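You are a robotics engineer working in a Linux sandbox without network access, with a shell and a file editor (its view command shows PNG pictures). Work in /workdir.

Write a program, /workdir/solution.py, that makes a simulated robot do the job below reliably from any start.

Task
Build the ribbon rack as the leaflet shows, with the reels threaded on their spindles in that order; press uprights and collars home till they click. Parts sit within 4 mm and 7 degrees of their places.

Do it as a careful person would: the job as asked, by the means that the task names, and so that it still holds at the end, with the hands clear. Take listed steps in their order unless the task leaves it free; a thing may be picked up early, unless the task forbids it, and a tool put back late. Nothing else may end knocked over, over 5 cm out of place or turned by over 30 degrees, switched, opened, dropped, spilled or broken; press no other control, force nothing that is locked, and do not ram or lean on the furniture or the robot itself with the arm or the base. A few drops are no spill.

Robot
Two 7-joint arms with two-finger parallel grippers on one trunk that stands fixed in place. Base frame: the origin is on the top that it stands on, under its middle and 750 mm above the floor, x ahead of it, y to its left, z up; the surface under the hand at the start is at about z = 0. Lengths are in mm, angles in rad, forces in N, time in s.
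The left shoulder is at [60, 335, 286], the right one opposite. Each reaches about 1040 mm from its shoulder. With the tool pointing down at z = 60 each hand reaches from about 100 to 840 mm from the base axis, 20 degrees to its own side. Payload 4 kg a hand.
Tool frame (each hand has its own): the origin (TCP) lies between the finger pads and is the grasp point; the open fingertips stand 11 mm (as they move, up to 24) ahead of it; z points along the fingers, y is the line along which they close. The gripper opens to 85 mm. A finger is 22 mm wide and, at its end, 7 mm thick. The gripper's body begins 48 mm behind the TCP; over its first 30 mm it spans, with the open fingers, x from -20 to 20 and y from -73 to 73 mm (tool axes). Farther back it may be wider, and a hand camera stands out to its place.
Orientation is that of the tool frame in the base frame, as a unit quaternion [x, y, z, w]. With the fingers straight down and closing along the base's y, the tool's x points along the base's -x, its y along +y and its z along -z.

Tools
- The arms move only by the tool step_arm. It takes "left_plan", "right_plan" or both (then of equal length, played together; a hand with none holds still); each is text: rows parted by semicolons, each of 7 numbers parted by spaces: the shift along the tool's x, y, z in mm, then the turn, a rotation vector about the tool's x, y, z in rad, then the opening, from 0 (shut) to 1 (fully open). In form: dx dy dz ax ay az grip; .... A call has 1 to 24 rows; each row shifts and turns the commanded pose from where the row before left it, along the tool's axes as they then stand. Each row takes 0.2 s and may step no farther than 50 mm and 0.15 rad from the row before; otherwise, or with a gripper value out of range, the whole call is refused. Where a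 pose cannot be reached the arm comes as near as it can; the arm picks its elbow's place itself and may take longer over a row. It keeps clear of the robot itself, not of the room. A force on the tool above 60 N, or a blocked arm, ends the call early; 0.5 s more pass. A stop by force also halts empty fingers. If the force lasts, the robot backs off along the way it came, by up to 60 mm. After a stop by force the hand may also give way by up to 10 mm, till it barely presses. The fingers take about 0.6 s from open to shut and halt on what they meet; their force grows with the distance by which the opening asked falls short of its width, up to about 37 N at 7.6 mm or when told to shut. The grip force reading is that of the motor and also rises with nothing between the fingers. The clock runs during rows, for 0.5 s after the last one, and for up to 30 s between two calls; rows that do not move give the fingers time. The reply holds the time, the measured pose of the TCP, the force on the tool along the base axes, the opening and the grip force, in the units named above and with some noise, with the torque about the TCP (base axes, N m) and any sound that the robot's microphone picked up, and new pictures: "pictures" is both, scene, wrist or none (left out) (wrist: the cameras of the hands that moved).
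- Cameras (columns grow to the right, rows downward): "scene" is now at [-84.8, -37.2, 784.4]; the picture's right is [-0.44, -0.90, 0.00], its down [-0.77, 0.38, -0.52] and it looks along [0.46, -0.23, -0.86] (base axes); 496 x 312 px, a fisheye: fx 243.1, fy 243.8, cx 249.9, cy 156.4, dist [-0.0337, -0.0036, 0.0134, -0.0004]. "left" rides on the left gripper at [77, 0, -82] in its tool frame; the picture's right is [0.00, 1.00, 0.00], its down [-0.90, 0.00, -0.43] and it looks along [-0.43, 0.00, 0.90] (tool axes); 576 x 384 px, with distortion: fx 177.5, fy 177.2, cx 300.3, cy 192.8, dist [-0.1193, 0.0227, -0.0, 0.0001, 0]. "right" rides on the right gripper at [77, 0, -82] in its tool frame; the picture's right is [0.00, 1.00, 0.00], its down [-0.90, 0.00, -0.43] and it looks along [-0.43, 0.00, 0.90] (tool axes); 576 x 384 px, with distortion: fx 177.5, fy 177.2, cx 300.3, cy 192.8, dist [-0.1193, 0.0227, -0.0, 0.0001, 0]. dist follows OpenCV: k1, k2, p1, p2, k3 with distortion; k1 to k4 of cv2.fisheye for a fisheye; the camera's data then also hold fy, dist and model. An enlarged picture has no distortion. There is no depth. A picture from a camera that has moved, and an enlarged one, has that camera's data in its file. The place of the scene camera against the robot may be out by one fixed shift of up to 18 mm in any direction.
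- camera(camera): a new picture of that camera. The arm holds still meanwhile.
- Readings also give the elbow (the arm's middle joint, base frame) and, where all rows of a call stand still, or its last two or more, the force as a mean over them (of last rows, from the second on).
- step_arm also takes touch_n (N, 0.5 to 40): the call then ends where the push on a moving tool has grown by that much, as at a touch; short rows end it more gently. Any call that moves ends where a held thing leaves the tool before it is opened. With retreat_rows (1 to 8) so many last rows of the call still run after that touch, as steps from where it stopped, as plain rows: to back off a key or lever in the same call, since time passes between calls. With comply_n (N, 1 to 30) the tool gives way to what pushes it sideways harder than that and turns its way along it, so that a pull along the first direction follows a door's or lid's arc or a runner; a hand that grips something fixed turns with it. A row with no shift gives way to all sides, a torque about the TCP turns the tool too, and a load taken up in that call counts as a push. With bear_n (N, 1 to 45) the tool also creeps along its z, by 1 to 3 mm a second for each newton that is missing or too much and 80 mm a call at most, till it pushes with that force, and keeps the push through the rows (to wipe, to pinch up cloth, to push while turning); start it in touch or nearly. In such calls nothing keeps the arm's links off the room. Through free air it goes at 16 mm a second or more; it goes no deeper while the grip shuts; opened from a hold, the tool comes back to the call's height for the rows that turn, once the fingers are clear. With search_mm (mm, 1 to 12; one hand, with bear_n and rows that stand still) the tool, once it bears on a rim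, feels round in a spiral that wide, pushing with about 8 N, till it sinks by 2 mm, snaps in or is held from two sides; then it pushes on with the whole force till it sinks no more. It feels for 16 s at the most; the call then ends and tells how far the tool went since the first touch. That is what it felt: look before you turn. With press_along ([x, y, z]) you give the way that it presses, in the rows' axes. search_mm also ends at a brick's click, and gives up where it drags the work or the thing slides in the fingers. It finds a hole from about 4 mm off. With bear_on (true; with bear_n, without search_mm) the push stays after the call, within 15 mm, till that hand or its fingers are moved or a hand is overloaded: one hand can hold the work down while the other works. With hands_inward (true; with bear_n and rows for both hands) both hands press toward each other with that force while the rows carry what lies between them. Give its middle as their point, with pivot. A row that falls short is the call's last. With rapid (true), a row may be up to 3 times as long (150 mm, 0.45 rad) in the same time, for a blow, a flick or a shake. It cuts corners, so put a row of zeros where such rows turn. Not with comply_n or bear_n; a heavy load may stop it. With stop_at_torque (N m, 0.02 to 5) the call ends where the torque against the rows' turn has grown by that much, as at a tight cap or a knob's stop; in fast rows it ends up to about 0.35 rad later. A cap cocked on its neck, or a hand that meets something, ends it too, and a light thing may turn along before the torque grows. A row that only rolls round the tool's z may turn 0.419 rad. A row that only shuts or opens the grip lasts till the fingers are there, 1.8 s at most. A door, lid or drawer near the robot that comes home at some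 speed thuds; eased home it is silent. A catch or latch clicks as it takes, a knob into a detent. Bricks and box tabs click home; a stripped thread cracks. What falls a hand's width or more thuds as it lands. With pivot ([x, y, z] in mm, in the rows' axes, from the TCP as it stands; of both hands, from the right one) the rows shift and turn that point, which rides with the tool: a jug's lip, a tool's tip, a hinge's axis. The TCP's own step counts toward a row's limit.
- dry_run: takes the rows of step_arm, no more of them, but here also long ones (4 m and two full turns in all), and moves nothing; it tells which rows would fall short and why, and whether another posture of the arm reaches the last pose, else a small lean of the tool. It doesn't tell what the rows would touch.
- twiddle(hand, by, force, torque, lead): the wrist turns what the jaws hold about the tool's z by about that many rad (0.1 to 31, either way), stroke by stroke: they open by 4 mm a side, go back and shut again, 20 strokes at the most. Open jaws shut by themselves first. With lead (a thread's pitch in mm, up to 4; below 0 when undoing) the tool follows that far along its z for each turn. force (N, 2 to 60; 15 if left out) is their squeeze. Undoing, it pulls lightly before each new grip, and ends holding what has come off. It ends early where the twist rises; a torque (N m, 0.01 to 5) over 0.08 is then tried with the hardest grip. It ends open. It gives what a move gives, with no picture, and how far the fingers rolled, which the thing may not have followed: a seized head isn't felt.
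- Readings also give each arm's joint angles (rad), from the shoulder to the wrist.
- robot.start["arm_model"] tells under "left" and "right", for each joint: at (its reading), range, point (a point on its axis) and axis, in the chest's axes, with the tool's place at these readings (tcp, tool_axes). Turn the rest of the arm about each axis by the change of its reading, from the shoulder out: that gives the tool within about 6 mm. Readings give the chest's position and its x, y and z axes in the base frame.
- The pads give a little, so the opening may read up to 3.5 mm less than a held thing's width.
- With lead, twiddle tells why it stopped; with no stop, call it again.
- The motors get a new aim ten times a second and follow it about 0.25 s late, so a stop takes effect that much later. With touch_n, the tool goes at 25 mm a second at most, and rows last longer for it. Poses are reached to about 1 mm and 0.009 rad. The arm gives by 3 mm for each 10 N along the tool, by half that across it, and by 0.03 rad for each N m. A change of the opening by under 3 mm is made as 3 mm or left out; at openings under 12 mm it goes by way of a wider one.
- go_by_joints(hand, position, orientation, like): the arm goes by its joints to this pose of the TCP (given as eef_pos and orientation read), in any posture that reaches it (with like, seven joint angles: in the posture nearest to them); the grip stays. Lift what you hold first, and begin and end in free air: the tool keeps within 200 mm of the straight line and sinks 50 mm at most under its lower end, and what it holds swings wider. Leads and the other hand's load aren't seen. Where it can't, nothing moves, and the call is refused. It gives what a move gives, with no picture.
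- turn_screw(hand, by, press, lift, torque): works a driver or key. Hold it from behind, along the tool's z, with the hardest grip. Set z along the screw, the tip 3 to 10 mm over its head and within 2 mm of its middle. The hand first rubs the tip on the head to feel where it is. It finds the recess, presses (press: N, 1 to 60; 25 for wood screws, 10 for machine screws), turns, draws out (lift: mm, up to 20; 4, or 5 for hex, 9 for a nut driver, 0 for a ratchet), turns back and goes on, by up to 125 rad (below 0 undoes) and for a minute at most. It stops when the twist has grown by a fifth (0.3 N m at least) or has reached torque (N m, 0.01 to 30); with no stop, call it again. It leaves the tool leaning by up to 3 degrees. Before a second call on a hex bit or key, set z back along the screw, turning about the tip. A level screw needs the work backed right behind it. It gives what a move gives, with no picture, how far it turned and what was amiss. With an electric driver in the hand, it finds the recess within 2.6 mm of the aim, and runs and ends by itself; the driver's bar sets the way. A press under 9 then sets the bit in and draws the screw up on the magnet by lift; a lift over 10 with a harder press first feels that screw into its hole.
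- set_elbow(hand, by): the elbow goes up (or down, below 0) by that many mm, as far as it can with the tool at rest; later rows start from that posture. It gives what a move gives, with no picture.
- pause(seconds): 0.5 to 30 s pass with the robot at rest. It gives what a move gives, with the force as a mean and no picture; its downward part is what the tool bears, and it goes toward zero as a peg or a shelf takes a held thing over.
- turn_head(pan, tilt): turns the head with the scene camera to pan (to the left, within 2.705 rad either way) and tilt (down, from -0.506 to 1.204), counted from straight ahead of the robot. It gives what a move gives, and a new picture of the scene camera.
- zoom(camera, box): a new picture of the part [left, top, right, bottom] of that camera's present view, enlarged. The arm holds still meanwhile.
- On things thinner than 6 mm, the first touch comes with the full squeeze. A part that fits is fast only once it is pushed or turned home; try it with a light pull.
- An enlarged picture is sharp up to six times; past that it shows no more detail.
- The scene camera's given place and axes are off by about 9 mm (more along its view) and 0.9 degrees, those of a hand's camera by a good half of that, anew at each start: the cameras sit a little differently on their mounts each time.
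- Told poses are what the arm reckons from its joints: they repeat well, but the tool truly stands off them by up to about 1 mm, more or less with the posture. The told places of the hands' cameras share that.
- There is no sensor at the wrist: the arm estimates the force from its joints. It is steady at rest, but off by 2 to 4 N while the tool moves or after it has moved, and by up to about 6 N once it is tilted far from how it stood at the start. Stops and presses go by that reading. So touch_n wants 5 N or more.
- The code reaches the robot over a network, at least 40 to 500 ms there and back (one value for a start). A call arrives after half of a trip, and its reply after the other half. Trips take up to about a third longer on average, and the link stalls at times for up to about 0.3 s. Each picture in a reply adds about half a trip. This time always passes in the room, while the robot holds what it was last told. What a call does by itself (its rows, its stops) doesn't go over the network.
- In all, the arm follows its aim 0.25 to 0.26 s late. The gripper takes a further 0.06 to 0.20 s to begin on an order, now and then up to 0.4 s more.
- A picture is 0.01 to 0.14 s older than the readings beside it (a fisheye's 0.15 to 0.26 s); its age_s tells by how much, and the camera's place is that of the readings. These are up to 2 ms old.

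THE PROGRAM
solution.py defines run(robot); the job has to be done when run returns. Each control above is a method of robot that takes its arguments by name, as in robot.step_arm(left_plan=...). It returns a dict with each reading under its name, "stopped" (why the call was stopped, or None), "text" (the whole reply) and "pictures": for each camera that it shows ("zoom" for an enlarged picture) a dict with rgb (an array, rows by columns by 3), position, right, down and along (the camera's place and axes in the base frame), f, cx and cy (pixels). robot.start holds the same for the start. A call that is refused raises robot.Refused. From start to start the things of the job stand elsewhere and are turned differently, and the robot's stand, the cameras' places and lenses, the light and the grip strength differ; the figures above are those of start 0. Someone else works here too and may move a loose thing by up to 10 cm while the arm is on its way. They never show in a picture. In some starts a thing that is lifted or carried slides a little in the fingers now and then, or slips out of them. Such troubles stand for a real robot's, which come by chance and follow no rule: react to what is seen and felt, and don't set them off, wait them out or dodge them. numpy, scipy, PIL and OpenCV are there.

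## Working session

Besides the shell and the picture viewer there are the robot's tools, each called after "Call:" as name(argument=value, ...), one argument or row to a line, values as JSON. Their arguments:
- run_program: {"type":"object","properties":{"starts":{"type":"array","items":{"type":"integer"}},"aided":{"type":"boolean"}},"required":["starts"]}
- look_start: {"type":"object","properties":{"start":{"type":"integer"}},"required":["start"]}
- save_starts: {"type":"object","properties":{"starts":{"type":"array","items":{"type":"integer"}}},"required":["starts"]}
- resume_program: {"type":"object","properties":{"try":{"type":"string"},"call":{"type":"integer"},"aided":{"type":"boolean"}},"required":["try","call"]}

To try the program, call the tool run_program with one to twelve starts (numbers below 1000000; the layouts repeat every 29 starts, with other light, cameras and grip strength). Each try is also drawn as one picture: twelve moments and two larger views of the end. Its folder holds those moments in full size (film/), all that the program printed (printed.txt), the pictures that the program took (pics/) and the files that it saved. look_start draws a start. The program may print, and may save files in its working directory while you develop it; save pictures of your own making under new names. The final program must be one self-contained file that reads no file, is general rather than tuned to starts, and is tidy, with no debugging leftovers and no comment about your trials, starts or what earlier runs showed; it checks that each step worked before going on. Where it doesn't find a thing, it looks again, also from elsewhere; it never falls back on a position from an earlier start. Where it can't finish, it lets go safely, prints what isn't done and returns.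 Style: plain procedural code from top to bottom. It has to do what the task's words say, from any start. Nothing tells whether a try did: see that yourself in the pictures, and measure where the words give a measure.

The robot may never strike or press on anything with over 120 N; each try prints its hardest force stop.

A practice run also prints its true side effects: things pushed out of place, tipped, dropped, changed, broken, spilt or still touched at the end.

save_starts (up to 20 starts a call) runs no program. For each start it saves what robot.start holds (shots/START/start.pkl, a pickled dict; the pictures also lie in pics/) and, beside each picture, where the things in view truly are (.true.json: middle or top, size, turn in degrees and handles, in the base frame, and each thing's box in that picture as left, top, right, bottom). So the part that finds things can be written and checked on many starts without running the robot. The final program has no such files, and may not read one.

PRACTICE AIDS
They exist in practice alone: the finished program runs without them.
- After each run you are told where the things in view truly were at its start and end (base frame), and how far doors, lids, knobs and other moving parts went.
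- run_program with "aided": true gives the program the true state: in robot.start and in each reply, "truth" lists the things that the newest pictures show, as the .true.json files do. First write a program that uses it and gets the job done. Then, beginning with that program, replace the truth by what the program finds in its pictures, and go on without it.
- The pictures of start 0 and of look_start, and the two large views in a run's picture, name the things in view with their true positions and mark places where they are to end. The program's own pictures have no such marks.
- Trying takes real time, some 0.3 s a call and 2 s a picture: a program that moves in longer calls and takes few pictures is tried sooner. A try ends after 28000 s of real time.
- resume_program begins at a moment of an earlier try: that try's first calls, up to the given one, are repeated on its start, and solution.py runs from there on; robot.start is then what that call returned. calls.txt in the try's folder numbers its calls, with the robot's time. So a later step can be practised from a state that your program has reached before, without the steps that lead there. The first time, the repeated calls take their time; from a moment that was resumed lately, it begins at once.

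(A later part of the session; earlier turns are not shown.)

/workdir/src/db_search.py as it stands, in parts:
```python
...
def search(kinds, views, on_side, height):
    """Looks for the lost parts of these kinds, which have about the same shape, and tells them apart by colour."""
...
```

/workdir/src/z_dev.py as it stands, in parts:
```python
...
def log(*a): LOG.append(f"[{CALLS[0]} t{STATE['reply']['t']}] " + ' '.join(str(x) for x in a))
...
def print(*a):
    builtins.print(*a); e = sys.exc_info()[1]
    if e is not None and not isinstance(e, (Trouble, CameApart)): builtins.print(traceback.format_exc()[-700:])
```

```bash
cd /workdir; cat > t39.py <<'E'
import glob,re
for f in sorted(glob.glob('runs/*/log.txt')):
    L=open(f).read().split('\n')
    for i,l in enumerate(L):
        if 'slipped out' in l and 'TROUBLE' in l and not any('TEST DROP' in x for x in L[max(0,i-4):i]):
            name=l.split('the ')[1].split(' slipped')[0]; p=L[i-1]
            st=next((x for x in L[i:] if ' stock ' in x),''); m=re.search("'"+name+r"': \((\[[^\]]*\]), (\d+)",st)
            print(f[5:-8],name,re.search(r'p\[[^\]]*\]',p).group(0),re.search(r'F\[[^\]]*\] w\S+',p).group(0),p.split(']')[-1][:62],'->',m and m.groups())
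E
python3 t39.py | cut -c1-230
```

```text
016_start11 upright 2 p[530.7, -221.7, 267.0] F[0.0, -1.2, -0.4] w0.0  heard: thud stopped in row 13 (right hand): the held thing le -> None
018_start12 upright 1 p[457.8, -252.9, 244.4] F[5.1, -2.8, -0.1] w0.0  heard: thud stopped in row 11 (right hand): the held thing le -> ('[475.0, -370.0, 8.0]', '82')
019_start13 bar p[607.1, -451.8, 61.5] F[0.8, 1.6, -2.0] w0.0  stopped in row 6 (right hand): the held thing left the tool;  -> ('[606.0, -462.0, 8.0]', '90')
019_start13 bar p[605.1, -452.4, 135.0] F[1.1, 0.5, -1.3] w0.0  stopped in row 5 (right hand): the held thing left the tool;  -> ('[604.0, -462.0, 8.0]', '90')
019_start7 bar p[599.2, -233.0, 88.8] F[-0.6, -0.2, -1.9] w0.0  stopped in row 6 (right hand): the held thing left the tool;  -> ('[593.0, -275.0, 13.0]', '92')
019_start8 upper roll p[487.8, -278.4, 194.0] F[1.1, -0.2, -0.5] w0.0  heard: thud stopped in row 5 (right hand): the held thing lef -> None
020_start0 lower roll p[486.5, -35.6, 133.8] F[1.3, -1.5, 0.2] w0.0  stopped in row 1 (right hand): the held thing left the tool;  -> ('[467.0, -39.0, 69.0]', '90')
020_start14 lower roll p[486.2, -255.8, 157.8] F[1.6, 0.7, -0.8] w28.0  stopped in row 4 (left hand): the held thing left the tool; t -> None
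020_start9 lower roll p[475.2, -324.9, 117.6] F[0.5, -1.6, 4.1] w0.0  heard: pop, thud, thud, thud stopped in row 6 (left hand): th -> None
021_start0 blue p[615.5, 121.8, 95.5] F[3.8, 0.8, -0.2] w11.1  stopped in row 5 (left hand): the held thing left the tool; t -> ('[643.0, 182.0, 17.0]', '0')
021_start10 collar 1 p[512.1, -280.6, 217.4] F[0.8, 1.0, 1.2] w0.0  heard: thud stopped in row 12 (right hand): the held thing le -> None
021_start3 lower roll p[597.8, -28.6, 140.8] F[-1.0, 1.8, -0.7] w47.9   -> ('[585.0, -56.0, 69.0]', '90')
022_start13 red p[402.5, 210.0, 189.5] F[0.0, 0.3, -0.2] w0.0  heard: thud stopped in row 8 (left hand): the held thing left -> ('[393.0, 203.0, 15.0]', '9')
022_start5 upright 2 p[465.7, -404.4, 254.7] F[0.0, -0.3, 1.4] w0.0  heard: thud stopped in row 8 (right hand): the held thing lef -> ('[483.0, -404.0, 70.0]', '0')
022_start5 purple p[451.7, 90.0, 192.7] F[-0.1, -0.5, 1.0] w0.0  heard: thud stopped in row 8 (left hand): the held thing left -> ('[448.0, 107.0, 20.0]', '0')
022_start5 purple p[454.4, 65.3, 194.1] F[-0.3, 1.9, -0.7] w14.3  heard: thud stopped in row 9 (left hand): the held thing left -> ('[450.0, 105.0, 21.0]', '0')
022_start7 upper roll p[431.4, -151.3, 210.1] F[-2.5, 0.5, 0.8] w0.0  heard: pop, thud, thud, thud, thud stopped in row 15 (right h -> None
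023_start35 upright 2 p[465.1, -504.4, 217.3] F[-0.4, -0.2, -0.8] w0.0  stopped in row 6 (right hand): the held thing left the tool;  -> ('[483.0, -505.0, 70.0]', '0')
024_start21 bar p[616.4, -358.0, 64.5] F[-0.4, -2.0, 0.6] w0.0  stopped in row 5 (right hand): the held thing left the tool;  -> ('[647.0, -344.0, 13.0]', '92')
024_start21 bar p[597.2, -270.6, 130.9] F[1.4, -1.8, 1.5] w0.0  stopped in row 18 (right hand): the held thing left the tool; -> ('[593.0, -306.0, 16.0]', '90')
026_start43 upper roll p[477.8, -267.1, 212.7] F[-2.2, -1.5, -1.1] w40.4  heard: pop, thud, thud, thud stops so far: 1, the hardest at  -> None
026_start45 teal p[535.6, 183.5, 192.7] F[1.1, 2.8, -0.6] w7.0  heard: thud stopped in row 9 (left hand): the held thing left -> ('[540.0, 209.0, 20.0]', '0')
026_start45 bar p[654.1, -327.5, 137.6] F[-0.2, 0.1, -0.4] w0.0  stopped in row 4 (right hand): the held thing left the tool;  -> ('[670.0, -350.0, 12.0]', '87')
026_start53 upright 2 p[466.0, -404.0, 188.2] F[1.0, 1.0, 0.0] w0.0  stopped in row 4 (right hand): the held thing left the tool;  -> ('[484.0, -404.0, 70.0]', '0')
026_start53 bar p[598.4, -366.2, 132.2] F[-0.3, -2.1, -0.4] w0.0  stopped in row 4 (right hand): the held thing left the tool;  -> ('[599.0, -367.0, 13.0]', '89')
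027_start43 teal p[534.9, 217.7, 192.2] F[-1.8, 1.6, -1.9] w6.8  heard: thud stopped in row 8 (left hand): the held thing left -> ('[534.0, 211.0, 21.0]', '0')
027_start7 blue p[696.6, 151.0, 58.0] F[-0.2, 0.2, -1.8] w30.4  stopped in row 5 (left hand): the held thing left the tool; t -> ('[702.0, 146.0, 10.0]', '0')
028_start12 blue p[608.7, 96.1, 100.2] F[-0.7, 0.3, 1.2] w0.0  stopped in row 6 (left hand): the held thing left the tool; t -> ('[628.0, 127.0, 19.0]', '0')
028_start12 blue p[627.6, 136.6, 64.4] F[-0.3, 0.4, -0.1] w15.1  stopped in row 6 (left hand): the held thing left the tool; t -> ('[627.0, 127.0, 18.0]', '0')
028_start12 collar 1 p[596.5, -303.1, 63.7] F[2.6, 0.2, 0.1] w0.0  stopped in row 5 (right hand): the held thing left the tool;  -> ('[597.0, -302.0, 13.0]', '0')
028_start2 collar 1 p[574.2, -217.5, 63.0] F[-0.2, -0.8, 0.5] w0.0  stopped in row 6 (right hand): the held thing left the tool;  -> ('[574.0, -216.0, 13.0]', '0')
028_start4 pink p[532.1, 250.0, 193.3] F[0.3, -2.8, 3.0] w0.0  heard: thud stopped in row 10 (left hand): the held thing lef -> ('[541.0, 293.0, 21.0]', '0')
028_start5 pink p[577.7, 315.0, 184.0] F[2.1, 2.2, 0.9] w0.0  heard: thud stopped in row 7 (left hand): the held thing left -> ('[583.0, 308.0, 21.0]', '0')
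029_start2 teal p[523.6, 88.2, 193.2] F[0.5, 0.6, -2.1] w0.0  heard: thud stopped in row 12 (left hand): the held thing lef -> ('[529.0, 126.0, 20.0]', '0')
031_start116 upper roll p[482.3, -280.3, 138.8] F[-0.6, -1.5, 1.1] w47.2  heard: pop, thud, thud, thud, thud stopped in row 2 (right ha -> None
031_start119 blue p[615.5, 205.2, 124.6] F[-2.1, -0.3, -1.8] w3.2  stopped in row 4 (left hand): the held thing left the tool; t -> ('[618.0, 197.0, 18.0]', '0')
031_start119 bar p[694.0, -306.0, 60.3] F[0.7, -1.1, 2.1] w0.0  stopped in row 6 (right hand): the held thing left the tool;  -> ('[688.0, -296.0, 12.0]', '87')
```

```bash
cd /workdir; cat > t40.py <<'E'
import glob,re
for f in sorted(glob.glob('runs/*/log.txt')):
    L=open(f).read().split('\n'); g=''
    for i,l in enumerate(L):
        if 'grip case' in l: g=l.split('case')[1].split('cpu')[0]
        test=any('TEST DROP' in x for x in L[max(0,i-4):i])
        if ('held thing left' in l and 'TROUBLE' not in L[i+1] or 'roll' in g and ('held thing left' in l or ' pop' in l)) and not test:
            print(f[5:-8],g,'|',l.split()[0],re.search(r'p\[[^\]]*\]',l).group(0),re.search(r'F\[[^\]]*\] w\S+',l).group(0),l.split(']')[-1][:50],'|',L[i+1][:60] if 'TROUBLE' in L[i+1] else 'goes on', re.search(r' w\S+',L[i-1]).group(0) if ' w' in L[i-1] else '')
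E
python3 t40.py | cut -c1-250
```

```text
019_start8  101 upper roll right pitch 72 z 75  | 346 p[487.8, -278.4, 194.0] F[1.1, -0.2, -0.5] w0.0  heard: thud stopped in row 5 (right hand): the he | [346 t777.0] TROUBLE the upper roll slipped out  w53.6
020_start0  134 lower roll right pitch 85 z 73  | 494 p[486.5, -35.6, 133.8] F[1.3, -1.5, 0.2] w0.0  stopped in row 1 (right hand): the held thing lef | [494 t1064.0] TROUBLE the lower roll slipped out  w53.1
020_start0  134 lower roll right pitch 85 z 73  | 495 p[486.3, -35.2, 147.0] F[1.3, -1.6, 1.1] w0.0  stopped in row 1 (right hand): the held thing lef | goes on 
020_start14  121 lower roll left pitch 60 z 77  | 439 p[486.2, -255.8, 157.8] F[1.6, 0.7, -0.8] w28.0  stopped in row 4 (left hand): the held thing left | [439 t824.5] TROUBLE the lower roll slipped out  w54.0
020_start14  121 lower roll left pitch 60 z 77  | 440 p[486.4, -255.7, 200.3] F[-0.1, 3.3, 0.0] w0.0  heard: thud stopped in row 3 (left hand): the hel | goes on Traceback (most recent call last):
  File "/workdir/t40.py", line 8, in <module>
    print(f[5:-8],g,'|',l.split()[0],re.search(r'p\[[^\]]*\]',l).group(0),re.search(r'F\[[^\]]*\] w\S+',l).group(0),l.split(']')[-1][:50],'|',L[i+1][:60] if 'TROUBLE' in L[i+1] else 'goes on', re.search(r' w\S+',L[i-1]).group(0) if ' w' in L[i-1] else '')
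                                     ^^^^^^^^^^^^^^^^^^^^^^^^^^^^^^^^^
AttributeError: 'NoneType' object has no attribute 'group'
```

```bash
cd /workdir; ls; wc -l src/*; cat src/d_look.py
```

```text
dev.py
dev0.py
devdrop.py
devopen.py
devup.py
ed.py
ex.py
fk.py
ins.py
kin.py
lg.sh
lib0.py
m1.py
m2.py
meas.py
meas2.py
mk.py
mont.py
off.py
offc.py
pics
runs
sh.py
sh2.py
shots
showshots.py
sim.py
solution.py
src
src_020
src_022
src_024
src_025
src_026
src_027
src_028
src_030
src_031
start0
t1.py
t10.py
t11.py
t12.py
t13.py
t14.py
t15.py
t16.py
t17.py
t18.py
t19.py
t2.py
t20.py
t21.py
t22.py
t23.py
t24.py
t25.py
t26.py
t27.py
t28.py
t29.py
t3.py
t30.py
t31.py
t32.py
t33.py
t34.py
t35.py
t36.py
t37.py
t38.py
t39.py
t4.py
t40.py
t5.py
t6.py
t7.py
t8.py
t9.py
tab.py
   436 src/a_shapes.py
   238 src/b_motion.py
   323 src/c_vision.py
   130 src/d_look.py
   126 src/da_survey.py
   324 src/db_search.py
   170 src/e_handle.py
   439 src/f_steps.py
   130 src/g_main.py
   105 src/z_dev.py
  2421 total
# ---------------------------------------------------------------- looking

def lookout(point, distance, yaw, slant):
    """The tool's pose at which the camera sees the point at this distance, slant degrees towards the fingers."""
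    frame, slant = downward(yaw), np.radians(slant)
    return shifted(frame, point - placed(frame, (77 - distance * np.sin(slant), 0, distance * np.cos(slant) - 82)))


def snap_part(hand, part, margin=14.0):
    """An enlarged picture of as much of the part as the hand's camera can see from where it stands."""
    state, tool = HANDS[hand], tool_pose(hand)
    wide = dict(view_of(hand, state['lens'], tool, reading(hand, 'gripper_width')), told=tool @ state['mount'])
    edges = edges_in(wide, part, part['pose'])
    return snap(hand, placed(part['pose'], edges[:, :3]) if len(edges) > 20 else outline_of(part), margin)


def calibrate(hand):
    """Looks at the base from all round to learn how the camera truly sits on the hand."""
    base, side = PARTS['base'], 1 if hand == 'left' else -1
    middle, views = placed(base['pose'], (0, 0, BASE_TOP)), []
    for yaw, distance, slant in ((0, 330, 8), (0, 215, 8), (90, 235, 8), (180, 215, 8), (180, 330, 8), (250, 280, 8),
                                 (135, 290, 0), (45, 290, 0), (90, 350, 0), (215, 350, 0)):
        goal = lookout(middle, distance, side * yaw, slant)
        if clearance([goal], 85) > 18 and travel(hand, goal):
            views.append(snap(hand, outline_of(base), 14))
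            if len(views) >= 6 and fit_camera(hand, base, views):
                return
    if not fit_camera(hand, base, views):
        raise Trouble(f'the {hand} camera does not see the base well')


def heights_of(part, frame):
    """How high each point of the part's skin lies above the large things; a step close beside it does not count."""
    skin = placed(frame, part['shape']['skin'])
    return skin[:, 2] - np.min([ground_under(skin + (x, y, 0)) for x, y in ((2, 0), (-2, 0), (0, 2), (0, -2))], 0)


def resting(part, frame, ray):
    """The pose at which the part would rest on the large things, found by tilting it and sliding it along the ray."""
    for _ in range(3):
        skin = placed(frame, part['shape']['skin'])
        middle = skin.mean(0)
        ways = np.array([unit(frame[:3, 2] * (1, 1, 0))] if part['kind'] != 'upright' and abs(frame[2, 2]) < 0.7 else [X, Y])
        lifts = np.c_[np.ones(len(skin)), (skin - middle) @ ways.T]
        bounds = [(None, None)] + [(-0.1, 0.1)] * len(ways)
        move = linprog(np.eye(len(bounds))[0], -lifts, heights_of(part, frame), bounds=bounds).x
        frame = pose(middle + move[0] * ray, turn(np.cross(move[1:] @ ways, Z))) @ pose(-middle) @ frame
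    return frame


def proof_for(part):
    """The share of the part's edges that has to show. Loose reels stray, and the bar hardly shows against its seat."""
    return GOOD_FIT - 0.12 * (part['kind'] in OPEN_ROLLS or (part['kind'] == 'bar' and part['on'] is not None))


def refit(part, views, reach=8.0):
    """Fits a resting part anew, close to where it is thought to be. Returns its pose and the share borne out."""
    kind, frame = part['kind'], part['pose']
    if not is_small(part):
        firm = freedom((20, 20, 0.5), (0.15, 0.15, 10))
        guesses = near(frame, reach, 2 + reach / 60, np.arange(-reach / 4, reach / 4 + 1, 2))
    elif kind == 'upright' and part['on'] is not None:
        firm, guesses = freedom((10, 10, 1), (0.01, 0.01, 5)), near(frame, reach, yaws=(-2, 0, 2))
    elif part['on'] is PARTS['tray'] and kind != 'bar':
        firm, leans = freedom((0.7, 0.7, 0.01), 2), np.linspace(-0.05, 0.05, 11)
        guesses = [pointed(frame, (x, y, 1)) for x in leans for y in leans]
    else:
        may_have_rolled = part['on'] is None and kind in ('spindle', 'bar')
        reach, most = (14, 6) if may_have_rolled else (reach, 2)
        firm, guesses = freedom((10, 10, 3), (4, 4, 5)), near(frame, reach, 2, range(-most, most + 1, 2), (-4, 0, 4))
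    frame, share = best_fit(part, views, firm, [frame] + best_guesses(part, views, guesses))
    if part['shape']['rods'] and kind != 'collar' and abs(frame[2, 2]) < 0.7:
        frame, share = best_fit(part, views, firm, [frame @ pose((0, 0, z)) for z in (0, -9, -6, -3, 3, 6, 9)], 2.0)
    if is_small(part) and part['on'] is None and share < 0.8:
        leaning = fit_fallen(part, views, [part['pose'], frame])
        frame, share = leaning if leaning[1] > share + 0.12 else (frame, share)
    if is_disc(part) or abs(frame[2, 2]) < 0.7:
        ray = np.mean([line_of_sight(view, part) for view in views], 0)
        rest = resting(part, frame, ray) if part['on'] is None else part['pose']
        rest, rest_share = fit(part, views, freedom((10, 10, 0.2), (0.15, 0.15, 5)), 3.0, rest)
        still_seated = part['on'] is not None and rest_share > proof_for(part) + 0.04
        if still_seated or (rest_share > share - 0.1 and rest[2, 3] > frame[2, 3] - 12):
            return rest, rest_share
        if part['on'] is None:
            frame = shifted(frame, max(0, -heights_of(part, frame).min()) * ray)
    return frame, share


def check_part(part, views):
    """Whether the views show the part about where it is thought to be; if so, its pose is put right.

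    A part that is hard to see from here, but is found in its place time and again, needs less and less proof.
    """
    frame, share = refit(part, views)
    if share < proof_for(part) - 0.1 * part['doubts']:
        part['doubts'] = min(3, part['doubts'] + 1)
        return False
    move_part(part, frame)
    part['doubts'] = 0
    return True


def fit_held(part, view, slide):
    """Fits a held part that has slid by about so much along its axis, and may have swung or cocked in the fingers."""
    tool, guess = view['tool'], part['pose'] @ pose((0, 0, slide))
    pad = tool @ pose((0, 0, fingertip(grip_width(part)) - 10))
    across = unit(np.cross(Y, part['in_hand'][:3, 2]))
    square = {'upright': 0.01, 'spindle': 0.6, 'bar': 0.6}.get(part['kind'], 4)
    cocks = [spun(across, angle) for angle in (range(-9, 10, 3) if square > 1 else [0])]
    slips = np.array([pad @ pose((x, 0, z)) @ spun(Y, angle) for x in range(-10, 11, 2) for z in range(-6, 17, 2)
                      for angle in range(-24, 25, 3)])[:, None] @ np.array(cocks) @ inverse(pad) @ guess
    firm = freedom((4, 0.7, 4), (square, 5, square), tool[:3, :3], pad[:3, 3] - guess[:3, 3])
    guesses = [guess] + best_guesses(dict(part, pose=guess), [view], slips, 1.0, 5, 3)
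    usual, fits = len(edges_in(view, part, part['pose'])), [fit(part, [view], firm, 2.0, each) for each in guesses]
    fits = [(frame, share * min(1, len(edges_in(view, part, frame)) / (0.9 * usual + 1)) ** 0.4) for frame, share in fits]
    return max(fits, key=lambda found: found[1])


def check_held(hand):
    """Measures how the part lies in the fingers. Returns whether that worked."""
    part = HANDS[hand]['held']
    frame, share = fit_held(part, snap_part(hand, part, 10), 0)
    if share < 0.8 and part['shape']['rods'] and not is_disc(part):
        view = snap_part(hand, part, 40)
        slid = max((fit_held(part, view, slide) for slide in range(-64, 65, 16)), key=lambda found: found[1])
        frame, share = slid if slid[1] > share + 0.05 else (frame, share)
    if share < (0.76 if part['kind'] in ROLLS else GOOD_FIT - 0.1):
        return False
    part['pose'], part['in_hand'] = frame, inverse(tool_pose(hand)) @ frame
    return True
```

```bash
cd /workdir; cat src/e_handle.py
```

```text
# ---------------------------------------------------------------- choosing grips

def round_grip(part, height, pitch, beyond):
    """Fingers across a round part at this height, pitched off its axis, with the tips so far beyond that axis."""
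    return pose((0, 0, height)) @ downward(0, pitch) @ pose((0, 0, beyond - fingertip(grip_width(part))))


def edge_grip(face, pitch, y, side):
    """Fingers on the tenon and the horns of an upright with this face up; the pads' lowest corners are at this y."""
    cos, sin = np.cos(np.radians(pitch)), np.sin(np.radians(pitch))
    along, up = np.array([-face * cos, sin, 0]), np.array([face * sin, cos, 0])
    return pose((-5.3 * face, y, 23) + 11 * up - fingertip(70) * along, np.c_[side * up, np.cross(along, side * up), along])


def upright_grips(part):
    if is_flat(part):
        return [(abs(pitch - 25) / 5, edge_grip(np.sign(part['pose'][2, 0]), pitch, y, side))
                for pitch, y in ((15, -20), (30, -17.5), (45, -11.6)) for side in (1, -1)]
    spots = {(18, 66): 0, (55, 70): 8, (-28, 25): 10, (20, 15): 12, (58, 20): 12}
    return [(spots[spot] + abs(pitch) / 5 + cost, pose((0, *spot)) @ spun(X, pitch) @ downward(yaw))
            for spot in spots for pitch in range(-75, 166, 15) for cost, yaw in ((0, 90), (6, -90))]


def grips_of(part):
    """Ways to hold the part: cost, and the tool's pose in the part's axes."""
    kind = part['kind']
    if kind == 'upright':
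        return upright_grips(part)
    if is_disc(part) and abs(part['pose'][2, 2]) < 0.7:
        return [(pitch / 10, round_grip(part, 0, pitch, 3)) for pitch in (35, 45, 55)]
    if is_disc(part):
        best, depth = 0 if kind == 'collar' else 27, part['shape']['high'][2] - 1.5
        return [(abs(pitch - best) / 2 + less ** 2,
                 round_grip(part, 0, pitch, (depth - less - 11 * np.sin(lean)) / np.cos(lean)))
                for pitch, lean in ((0, 0), (14, 0.244), (27, 0.471)) for less in (0, 1.5, 3)
                if depth - less - 11 * np.sin(lean) > -1]
    if kind == 'bar':
        heights, pitches, depths = {0: 0, -22: 3, 22: 3, -40: 6, 40: 6}, {60: 1, 90: 0, 120: 1}, {6: 0, 4: 2, 2.5: 5}
    elif kind in ROLLS:
        heights, depths = {72: 0, 58: 3, 90: 4}, {18: 0, 13: 8, 8: 20, 4: 35}
        pitches = {72: 0, 85: 1, 60: 3, 48: 8, 110: 6, 130: 12, -72: 8, -110: 6, -130: 12}
    else:
        heights, depths = {50: 0, 75: 1, 105: 4} if kind == 'spindle' else {138: 0}, {8: 0, 5: 2, 2: 6}
        pitches = {-55: 0, -63: 1, -72: 3, -85: 14, 55: 25, 90: 20, 105: 20, 125: 20}
    return [(heights[height] + pitches[pitch] + depths[depth], round_grip(part, height, pitch, depth))
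            for height, pitch, depth in product(heights, pitches, depths)]


def spins_of(part, step):
    """The turns that leave the part as it is."""
    flips = (0, 180) if is_disc(part) or part['kind'] == 'bar' else (0,)
    angles = (0,) if part['kind'] == 'upright' else range(0, 360, step)
    return [spun(Z, angle) @ spun(X, flip) for flip in flips for angle in angles]


def awkwardness(hand, tool):
    """A cost for stretching far and for leaning the tool; infinite where the pose is out of the question."""
    stretch = np.linalg.norm(placed(tool, (0, 0, -309)) - STATE['shoulders'][hand])
    lean = angle_between(tool[:3, 2], -Z)
    return np.inf if stretch > 726 or lean > 88 else (max(0, stretch - 660) / 20) ** 2 + lean / 20


def tightness(room):
    return np.inf if room < 1 else max(0, 7 - room) ** 2


def backed(tool, by):
    return tool @ pose((0, 0, -by))


def varied(ways):
    """The ways, cheapest first, without those that differ little from a cheaper one."""
    chosen = []
    for cost, tool in sorted(ways, key=lambda way: way[0]):
        if all(gap(tool, other)[1] > 20 for _, other in chosen):
            chosen.append((cost, tool))
    return chosen


def opening_for(part, tool):
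    """How far the fingers open to come to this pose on the part, less where it is tight; and the room that leaves."""
    path, ways = [backed(tool, by) for by in (0, 12, 35, 70)], []
    for spare in (SPARE_OPENING, TIGHT_OPENING):
        ways.append((grip_width(part) + spare, clearance(path, grip_width(part) + spare, None, (), 5)))
        if ways[-1][1] > 2:
            break
    return max(ways, key=lambda way: way[1])


def ways_to_take(hand, part, grip):
    """Tool poses with this grip on the part, each with its cost; those that have gone wrong before cost more."""
    ways = []
    for spin in spins_of(part, 15 if abs(part['pose'][2, 2]) > 0.7 else 5):
        tool = part['pose'] @ spin @ grip
        cost = awkwardness(hand, tool) + gap(HANDS[hand]['aim'], tool)[1] / 90
        if cost < np.inf:
            room = clearance([tool, shifted(tool, 20 * Z)], grip_width(part), None, [part['name']], 7)
            cost += tightness(room if room < 1 else min(room, 1.4 * opening_for(part, tool)[1]))
        if cost < np.inf:
            ways.append((cost + 10 * sum(max(gap(tool, failed)) < 25 for failed in STATE['failed']), tool))
    return varied(ways)


def stops_in(tool, place):
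    """The corners of the tool's path from the entry above a place to this pose, at which the part sits in it."""
    on = place['on']['pose']
    return [on @ move @ inverse(on) @ tool for move in place['way']] + [tool]


def way_in(tool, place, step=3.0):
    stops = stops_in(tool, place)
    return stops[:1] + [frame for a, b in zip(stops, stops[1:]) for frame in between(a, b, step)]


def way_out(tool, place):
    return between(tool, backed(tool, 60) if place['seat'][2, 2] < 0.5 else stops_in(tool, place)[0], 11)


def ways_to_put(hand, part, in_hand, place):
    """Tool poses that put the part in its place, with any spin about its axis, each with its cost."""
    ways, width = [], grip_width(part)
    for spin in spins_of(part, 15 if place['seat'][2, 2] > 0.5 else 5):
        tool = place['on']['pose'] @ place['seat'] @ spin @ inverse(in_hand)
        cost = awkwardness(hand, tool) + awkwardness(hand, stops_in(tool, place)[0]) / 4
        if cost < np.inf:
            room = clearance([tool] + way_out(tool, place)[::2], width + TIGHT_OPENING, None, [part['name']], 7)
            cost += tightness(room if room < 1 else clearance(way_in(tool, place, 12), width, None, [part['name']], room))
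        if cost < np.inf:
            ways.append((cost, tool))
    return sorted(ways, key=lambda way: way[0])


def lookout_for(tool, place):
    """Beside the entry, so that the held part does not hide its place from the camera."""
    return shifted(stops_in(tool, place)[0], -place['aside'] * unit(tool[:3, 0] * (1, 1, 0)))


def can_carry(hand, joints, start, tool, place, opening, load):
    found = route(hand, joints, start, lookout_for(tool, place), opening, load)
    return found is not None and follow(hand, found[1], way_in(tool, place, 30)) is not None


def choose_grip(part, place, hands):
    """The hand and its pose on the part that get the part to its place with the most room and ease."""
    width, arrivals = grip_width(part), {}
    queue = [(8 * rank + cost + 3, hand, grip, None, None)
             for rank, hand in enumerate(hands) for cost, grip in grips_of(part)]
    for _ in range(700):
        if not queue:
            break
        queue.sort(key=lambda option: -option[0])
        cost, hand, grip, take, put = queue.pop()
        if take is None:
            takes = ways_to_take(hand, part, grip)[:8]
            puts = varied(ways_to_put(hand, part, inverse(grip), place)) if takes else []
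            queue += [(cost - 3 + a + b + gap(take, put)[1] / 90, hand, grip, take, put)
                      for a, take in takes for b, put in puts]
            continue
        lifted, key = shifted(take, LIFT * Z), (hand, take.tobytes())
        if key not in arrivals:
            ahead, opening = backed(take, 70), opening_for(part, take)[0]
            found = route(hand, reading(hand, 'joint angles'), HANDS[hand]['aim'], ahead, opening, None)
            arrivals[key] = found and follow(hand, found[1], between(ahead, take) + between(take, lifted))
        if arrivals[key] is not None:
            part['hand'] = hand
            fits = can_carry(hand, arrivals[key], lifted, put, place, width, (part['shape'], inverse(grip)))
            del part['hand']
            if fits:
                return hand, inverse(part['pose']) @ take
    raise NoWay(f"there is no way to get the {part['name']} to its place")
```

```bash
cd /workdir; cat src/f_steps.py
```

```text
# ---------------------------------------------------------------- taking and putting

def place_on(on, seat, way, entered, aside=0, click=False):
    """A seat in another part, the way to it as moves off the seat, and from how far above it on a part counts as being in."""
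    return {'on': on, 'seat': seat, 'way': way, 'entered': entered, 'aside': aside, 'click': click, 'clicks': STATE['clicks']}


def free_place(frame):
    return dict(place_on(PARTS['tray'], inverse(PARTS['tray']['pose']) @ frame, [pose(LIFT * Z)], LIFT), free=True)


def free_places(part):
    """Some places on the bench where the part can rest in a handy way: the roomiest and nearest first.

    An upright is stood on its back edge, from where it can be taken by its faces.
    """
    middle, width, places = middle_of(part['shape']), grip_width(part), []
    if part['kind'] == 'upright':
        lying, grip, width = spun(X, -90), pose((0, 18, 66)) @ spun(X, 30) @ downward(90), 12
    elif is_disc(part):
        lying, grip = pose(), round_grip(part, 0, 0, 0)
    else:
        tilt, pitch = (95, -55) if part['kind'] == 'spindle' else (90, -90)
        lying, grip = spun(Y, tilt), round_grip(part, middle[2], pitch, 0)
    lying = lying @ pose(-middle)
    lying = shifted(lying, (MAT_TOP + 1 - placed(lying, part['shape']['skin'])[:, 2].min()) * Z)
    hole, load = (PARTS['tray']['pose'] @ stand_seats()[0])[:3, 3], (part['shape'], inverse(grip))
    for x, y, yaw in product(range(-390, 360, 25), range(-110, 101, 25), range(0, 360, 45)):
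        frame = bench_axes() @ pose((x, y, 0)) @ spun(Z, yaw) @ lying
        cost = min(awkwardness(hand, backed(frame @ grip, 70)) for hand in HANDS)
        if cost < 4 and distance_to(dict(part, pose=frame), [hole], 60) > 55:
            room = clearance([shifted(frame @ grip, 8 * Z)], width + SPARE_OPENING, load, [part['name']], 30)
            if room > 10:
                corners = outline_of(dict(part, pose=frame))
                step = np.ptp(ground_under(corners + 8 * np.sign(corners - corners.mean(0))))
                detour = np.hypot(*(frame[:3, 3] - (centre_of(part) + hole) / 2)[:2])
                places.append((detour / 15 + cost + min(step, 8) - room, frame))
    return [free_place(frame) for _, frame in sorted(places, key=lambda place: place[0])[:60:3]]


def approach(part, place, hands):
    """Brings an open hand close to the part, and measures where that lies. Returns the hand and its grip."""
    for _ in range(3):
        hand, grip = choose_grip(part, place, hands)
        planned = part['pose'] @ grip
        STATE['takes'] = [planned]
        park(other_hand(hand))
        set_opening(hand, opening_for(part, planned)[0])
        if not travel(hand, backed(planned, 70)):
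            raise Trouble(f"there is no way to the {part['name']}")
        views = [snap_part(hand, part)]
        if part['on'] is PARTS['tray']:
            check_part(part['on'], views)
        if not check_part(part, views):
            raise Trouble(f"the {part['name']} is not where it was")
        distance, angle = gap(planned, part['pose'] @ grip)
        if distance < 4 and angle < 4:
            break
    return hand, grip


def pick_up(part, place, hands):
    """Takes the part so that it can go to its place. Returns the hand."""
    hand, grip = approach(part, place, hands)
    tool, opening = backed(part['pose'] @ grip, -1.5 if part.pop('missed', False) else 0), opening_now(hand)
    go_straight(hand, backed(tool, 35))
    left = feel_to(hand, tool)
    if left > 5:
        go_straight(hand, backed(tool, 70))
        raise Trouble(f"something is in the way of the {part['name']}")
    if left > 1:
        tool = backed(tool, left + 0.5)
        go_straight(hand, tool)
    set_opening(hand, squeeze_for(part))
    if not grips(hand, part):
        part['missed'] = not is_disc(part)
        set_opening(hand, opening)
        go_straight(hand, backed(tool, 70))
        raise Trouble(f"the fingers missed the {part['name']}")
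    HANDS[hand]['held'] = part
    seats = seats_at(part['pose'], part['on']) + ([] if 'free' in place else [(place['on'], place['seat'])])
    part.update(hand=hand, in_hand=inverse(tool) @ part['pose'], on=None, taken_from=(part['pose'], part['on']), seats=seats,
                shape=shape_of(part['kind']))
    go_straight(hand, shifted(tool, LIFT * Z), 6)
    return hand


def let_go(hand, on):
    part = HANDS[hand]['held']
    set_opening(hand, grip_width(part) + TIGHT_OPENING)
    HANDS[hand]['held'] = None
    release(part, on)


def carry_to(hand, place):
    """Carries the held part to the entry of its place. Returns the tool's pose with the part home, or None."""
    part, width = HANDS[hand]['held'], grip_width(HANDS[hand]['held'])
    ways = ways_to_put(hand, part, part['in_hand'], place)
    for _, tool in sorted(ways, key=lambda way: way[0] + gap(HANDS[hand]['aim'], way[1])[1] / 90):
        if can_carry(hand, reading(hand, 'joint angles'), HANDS[hand]['aim'], tool, place, width, load_of(hand)):
            travel(hand, lookout_for(tool, place))
            return tool
    return None


def line_up(hand, place):
    """Carries the held part to its place and measures both. Returns the tool's pose with the part home."""
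    part = HANDS[hand]['held']
    for _ in range(3):
        tool = carry_to(hand, place)
        if tool is None:
            raise Trouble(f"there is no way to carry the {part['name']}")
        seat = inverse(place['on']['pose']) @ tool @ part['in_hand']
        if not check_held(hand):
            raise Trouble(f"the {part['name']} lies badly in the fingers")
        if not check_part(place['on'], [snap_part(hand, place['on'])]):
            raise Trouble(f"the {place['on']['name']} is not where it was")
        measured = place['on']['pose'] @ seat @ inverse(part['in_hand'])
        if gap(measured, tool)[0] < 6 and gap(measured, tool)[1] < 4:
            break
    return measured


def short_of(hand, tool):
    return reading(hand, 'eef_pos')[2] - tool[2, 3]


def tap_about(hand, tool, entered, offsets):
    """Lowers the held part at these offsets from the pose, one after another, till it slides in. Returns whether it does."""
    for offset in offsets:
        goal, height = shifted(tool, offset), short_of(hand, tool) + 4
        rise(hand, tool[2, 3] + height - HANDS[hand]['aim'][2, 3])
        go_exactly(hand, shifted(goal, height * Z))
        if feel_to(hand, goal, 9) < entered:
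            return True
    return False


def tap_round(hand, tool, entered):
    """Gets the held part off a rim that would go along with it if it rubbed. Returns whether it is in."""
    ways = [placed(spun(Z, angle), unit(tool[:3, 0] * (1, 1, 0))) for angle in (180, 0, 120, -120, 60, -60)]
    return tap_about(hand, tool, entered, [far * way for far in (1.2, 2.4) for way in ways])


def tap_along_sight(hand, tool, entered):
    """Gets the foot of the held spindle from the top of the stand into the hole. Returns whether it is in.

    A picture tells well in which direction the foot lies, and the top that it touches tells how far away.
    """
    state, part = HANDS[hand], HANDS[hand]['held']
    seat = tool @ part['in_hand']
    if not check_held(hand):
        return False
    sight = part['pose'][:3, 3] - (tool_pose(hand) @ state['mount'] @ state['correction'])[:3, 3]
    touching = shifted(part['pose'], sight * (seat[2, 3] + FLANGE_LOW - part['pose'][2, 3]) / sight[2])
    offsets = [far * unit(sight * (1, 1, 0)) for far in (0, 1.6, -1.6, 3.2, -3.2)]
    return tap_about(hand, seat @ inverse(touching) @ tool_pose(hand), entered, offsets)


def circle_for_hole(hand, tool, entered):
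    """Feels round in spirals for as long as the held part sinks. Returns whether it is in."""
    state, before = HANDS[hand], np.inf
    while entered < short_of(hand, tool) < before - 2:
        before = short_of(hand, tool)
        play(hand, [state['aim']] * 3, bear_n=9, search_mm=4, press_along=(-state['aim'][2, :3]).tolist())
        state['aim'] = shifted(tool_pose(hand), -max(0, reading(hand, 'wrist_force')[2]) / 2 * Z)
        feel_to(hand, shifted(state['aim'], -short_of(hand, tool) * Z), 9)
    return short_of(hand, tool) <= entered


def tip_into(hand, tool, place):
    """Dips the back end of a tenon into its slot, draws it to the slot's end, and levels it. Returns whether it is in."""
    for offset in (0, 1.2, -1.2, 0, 2.4, -2.4):
        above, dipped, drawn, level, home = stops_in(shifted(tool, offset * place['on']['pose'][:3, 0]), place)
        go_exactly(hand, above)
        if feel_to(hand, dipped) < 3:
            play(hand, between(HANDS[hand]['aim'], drawn, 1.5) + between(drawn, level, 2))
            if feel_to(hand, home, 11) < place['entered']:
                return True
            break
    rise(hand, 22 - short_of(hand, tool))
    return False


def lower_into(hand, tool, place):
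    """Lowers the held part into its place, and feels for the hole if it meets the rim. Returns whether it is in."""
    state, part, path, entered = HANDS[hand], HANDS[hand]['held'], way_in(tool, place), place['entered']
    go_exactly(hand, path[0])
    play(hand, path[1:], touch_n=6)
    if short_of(hand, tool) > entered:
        play(hand, [frame for frame in path if frame[2, 3] < state['aim'][2, 3]] or path[-1:], touch_n=11)
    if is_disc(part) or part['kind'] in OPEN_ROLLS:
        feel_for_hole = tap_round
    else:
        feel_for_hole = tap_along_sight if part['kind'] == 'spindle' else circle_for_hole
    if short_of(hand, tool) <= entered or feel_for_hole(hand, tool, entered):
        return True
    rise(hand, 3)
    play(hand, [frame for frame in path[::-1] if short_of(hand, frame) < -2] or [state['aim']])
    return False


def press(hand, most):
    """Pushes down harder and harder, till it clicks or up to this force."""
    start, clicks = tool_pose(hand), STATE['clicks']
    aim = HANDS[hand]['aim']
    for _ in range(14):
        aim = shifted(aim, -np.clip((most + 2 - reading(hand, 'wrist_force')[2]) / 2, 1, 4) * Z)
        if play(hand, between(HANDS[hand]['aim'], aim, 2.5) + [aim]) or STATE['clicks'] > clicks:
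            break
        if reading(hand, 'wrist_force')[2] > most or reading(hand, 'eef_pos')[2] < start[2, 3] - 10:
            break
    go_straight(hand, shifted(HANDS[hand]['aim'], (reading(hand, 'eef_pos')[2] - HANDS[hand]['aim'][2, 3]) * Z), 6)


def press_from_above(hand, part, place):
    """Presses a part home with the fingertips on top of it, unless it stands too high to be in its place."""
    if part['kind'] == 'upright':
        opening, spot = 0, pose((0, LOWER_NOTCH[0] - 1, 58))
    else:
        opening, spot = 12, pose((0, 0, 5))
    tool = pointed(pose(placed(part['pose'] @ spot, (0, 0, fingertip(opening))), HANDS[hand]['aim'][:3, :3]), -Z)
    rise(hand, 55 if part['kind'] == 'upright' else 30)
    set_opening(hand, opening)
    if travel(hand, shifted(tool, 25 * Z)):
        if feel_to(hand, shifted(tool, -3 * Z)) < place['entered'] + 4:
            press(hand, 52)
        go_straight(hand, shifted(tool, 30 * Z))


def carry(part, place, hands):
    """Takes the part to its place and lets go of it there. Returns the hand."""
    hand = pick_up(part, place, hands)
    insert = tip_into if part['kind'] == 'upright' else lower_into
    if not any(insert(hand, line_up(hand, place), place) for _ in range(3)):
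        raise Trouble(f"the {part['name']} does not go in")
    if part['kind'] == 'upright' and STATE['clicks'] == place['clicks']:
        press(hand, 22)
    let_go(hand, place['on'])
    part['pose'] = place['on']['pose'] @ place['seat']
    play(hand, way_out(HANDS[hand]['aim'], place))
    if place['on']['kind'] in ('base', 'rack'):
        check_part(place['on'], [snap_part(hand, place['on'])])
    if not place['click'] and not (check_part(part, [snap_part(hand, part)]) and sits_in(part, place)):
        lose(part)
        raise Trouble(f"the {part['name']} does not sit right")
    return hand


def put(part, place, hands):
    """Gets the part into its place, and makes sure by the click or by a look that it sits there."""
    if not (part['on'] is place['on'] if place['click'] else sits_in(part, place)):
        hands = [carry(part, place, hands)] * 2
    part['on'] = place['on']
    for hand in hands:
        if place['click'] and STATE['clicks'] == place['clicks']:
            park(other_hand(hand))
            press_from_above(hand, part, place)
    if place['click'] and STATE['clicks'] == place['clicks']:
        part['on'] = None
        raise Trouble(f"the {part['name']} did not click")
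    return part


def sits_at(part, seat):
    askew = min(angle_between((part['pose'] @ spin)[:3, 2], seat[:3, 2]) for spin in spins_of(part, 360))
    return gap(part['pose'], seat)[0] < 5 and askew < (6 if seat[2, 2] > 0.5 else 4)


def sits_in(part, place):
    return sits_at(part, place['on']['pose'] @ place['seat'])


def set_down(hand):
    """Lowers the held part till it rests, lets go of it, and draws the hand away."""
    part = HANDS[hand]['held']
    skin = placed(part['pose'], part['shape']['skin'])
    goal = shifted(HANDS[hand]['aim'], -max(0, (skin[:, 2] - ground_under(skin)).min() + 2) * Z)
    if feel_to(hand, goal) > 5:
        feel_to(hand, goal, 10)
    let_go(hand, None)
    part['pose'] = settled(part, Z)
    play(hand, between(HANDS[hand]['aim'], backed(HANDS[hand]['aim'], 70)))


def lay_down(hand, places):
    """Sets the held part down on the first of these places that it can get to, or else right below."""
    for place in places:
        if carry_to(hand, place) is not None:
            check_held(hand)
            carry_to(hand, place)
            break
    set_down(hand)


@contextmanager
def as_if_at(part, frame):
    """For planning: the part has this pose for the while."""
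    real, part['pose'] = part['pose'], frame
    try:
        yield
    finally:
        part['pose'] = real


def cost_to_take(part):
    return min([cost + way[0] for cost, grip in grips_of(part) for hand in HANDS for way in ways_to_take(hand, part, grip)],
               default=np.inf)


def lay_aside(part, goal=None):
    """Lays the part on a free place of the bench; with a goal, on one from where it can get there."""
    places = free_places(part) if cost_to_take(part) < np.inf else []
    hands = sorted(HANDS, key=lambda hand: np.linalg.norm(centre_of(part) - STATE['shoulders'][hand]))
    for place in places:
        with suppress(NoWay):
            if goal is not None:
                choose_grip(part, place, hands)
                with as_if_at(part, place['on']['pose'] @ place['seat']):
                    choose_grip(part, goal, hands)
            return lay_down(pick_up(part, place, hands), [place, *places])
    raise NoWay(f"there is no way to lay the {part['name']} aside")


def slides(part):
    """Moves that roll or slide a lying part to where it can be taken, or else to more room: the best first."""
    skin, found = placed(part['pose'], part['shape']['skin']), []
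    across = np.degrees(np.arctan2(part['pose'][1, 2], part['pose'][0, 2])) + 90
    for bearing in range(0, 360, 180 if can_roll(part) else 45):
        for length in (14, 28, 42, 56):
            move = placed(spun(Z, across + bearing), length * X)
            raised = skin + move + (MAT_TOP + 1 - min(MAT_TOP - 2, skin[:, 2].min())) * Z
            room = np.min([distances_to(other, raised, 30) for other in PARTS.values() if other is not part], 0)
            if room.min() < 0 or not on_bench(raised):
                break
            with as_if_at(part, shifted(part['pose'], move)):
                part['pose'] = settled(part, Z)
                found.append((min(cost_to_take(part), 300 - 10 * room.mean()) + length, move))
    return [move for _, move in sorted(found, key=lambda each: each[0])]


def touches(part, stroke):
    """Hands and tool poses with the shut fingertips on top of the part that have room for this stroke: the best first."""
    skin, found = placed(part['pose'], part['shape']['skin']), []
    for along in (0, 25, -25, 50, -50) if part['kind'] == 'bar' else (0,):
        top = skin.mean(0) + along * part['pose'][:3, 2]
        top[2] = skin[np.argsort(np.hypot(*(skin - top)[:, :2].T))[:20], 2].max()
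        for hand, yaw, pitch in product(HANDS, range(0, 360, 90 if can_roll(part) else 30), (0, 20, -20)):
            tool = pose(top) @ downward(np.degrees(np.arctan2(stroke[1], stroke[0])) + yaw, pitch)
            tool = backed(tool, fingertip(0)) @ pose((11 * np.sign(tool[2, 0]) * (pitch != 0), 0, 0))
            cost = awkwardness(hand, tool) + abs(along) / 10 + abs(pitch) / 4 + 4 * abs(np.sin(np.radians(yaw)))
            if cost < np.inf and clearance([tool, *between(tool, shifted(tool, stroke))], 0, None, [part['name']]) > 2:
                found.append((cost, hand, tool))
    return [way[1:] for way in sorted(found, key=lambda way: way[0])]


def drag(part):
    """Draws a part that is hemmed in a little aside, with the shut fingertips on top of it."""
    gearing = 1.5 if part['kind'] == 'bar' else 1.9 if can_roll(part) else 1.0      # what rolls goes less far than the hand
    for move in slides(part) if part['on'] is None else ():
        for hand, tool in touches(part, gearing * move)[:6]:
            park(other_hand(hand))
            set_opening(hand, 0)
            if travel(hand, backed(tool, LIFT)):
                state = HANDS[hand]
                if 1 < feel_to(hand, backed(tool, -8)) < 18:
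                    play(hand, between(state['aim'], shifted(state['aim'], gearing * move), 2.5), bear_n=8,
                         press_along=(-tool[2, :3]).tolist())
                    state['aim'], part['pose'] = tool_pose(hand), shifted(part['pose'], move)
                return rise(hand, 2 * LIFT)
    raise Trouble(f"the {part['name']} cannot be taken")


def make_way(part, goal):
    """Lays the part where it is easier to take; if it is hemmed in, a neighbour goes instead, or it is dragged."""
    skin = placed(part['pose'], part['shape']['skin'])
    loose = [other for other in PARTS.values()
             if other is not part and other['on'] is None and is_small(other) and distance_to(other, skin, 40) < 30]
    for each in [part] + sorted(loose, key=lambda other: distance_to(other, skin, 40)):
        with suppress(NoWay):
            return lay_aside(each, goal if each is part else None)
    return drag(part)


def put_back(hand):
    """Gets rid of the held part: an upright goes back into its slot, anything else is laid down."""
    part = HANDS[hand]['held']
    frame, on = part['taken_from']
    place = dict(free_place(frame), entered=6)
    if part['kind'] == 'upright' and on is not None and carry_to(hand, place) is not None:
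        check_held(hand)
        is_in = lower_into(hand, frame @ inverse(part['in_hand']), place)
        set_down(hand)
        part['on'] = on if is_in else None
    else:
        lay_down(hand, ([place] if on is None else []) + free_places(part))


def free_hands():
    """Sets down what the hands hold, and takes them up out of the work."""
    for hand, state in HANDS.items():
        for _ in range(2):
            try:
                if state['held'] is not None:
                    put_back(hand)
                rise(hand, 200 - state['aim'][2, 3])
                break
            except Trouble as trouble:
                print(f'While clearing the hands: {trouble}.')


def attempt(step, *details):
    """Does the step, and takes stock anew whenever that goes wrong. Returns what the step returns."""
    for _ in range(9):
        try:
            return step(*details)
        except Trouble as trouble:
            print(f'Looking again: {trouble}.')
            STATE['failed'] += STATE['takes']
            free_hands()
            take_stock()
    return step(*details)


def fill(place, names, hands):
    """Puts one of these like parts in the place, making way for that if need be. Returns the part."""
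    known = [PARTS[name] for name in names if name in PARTS]
    if not known:
        raise Trouble(f'the {names[0]} is not to be seen') if names[0] in LOST else CameApart(f'the {names[0]} came apart')
    seat = place['on']['pose'] @ place['seat']
    known = [part for part in known if part['on'] is place['on'] and gap(part['pose'], seat)[0] < 20] or known
    for _ in range(3):
        for part in known:
            with suppress(NoWay):
                return put(part, place, hands)
        make_way(known[0], place)
        for hand in HANDS:
            park(hand)
    return put(known[0], place, hands)
```

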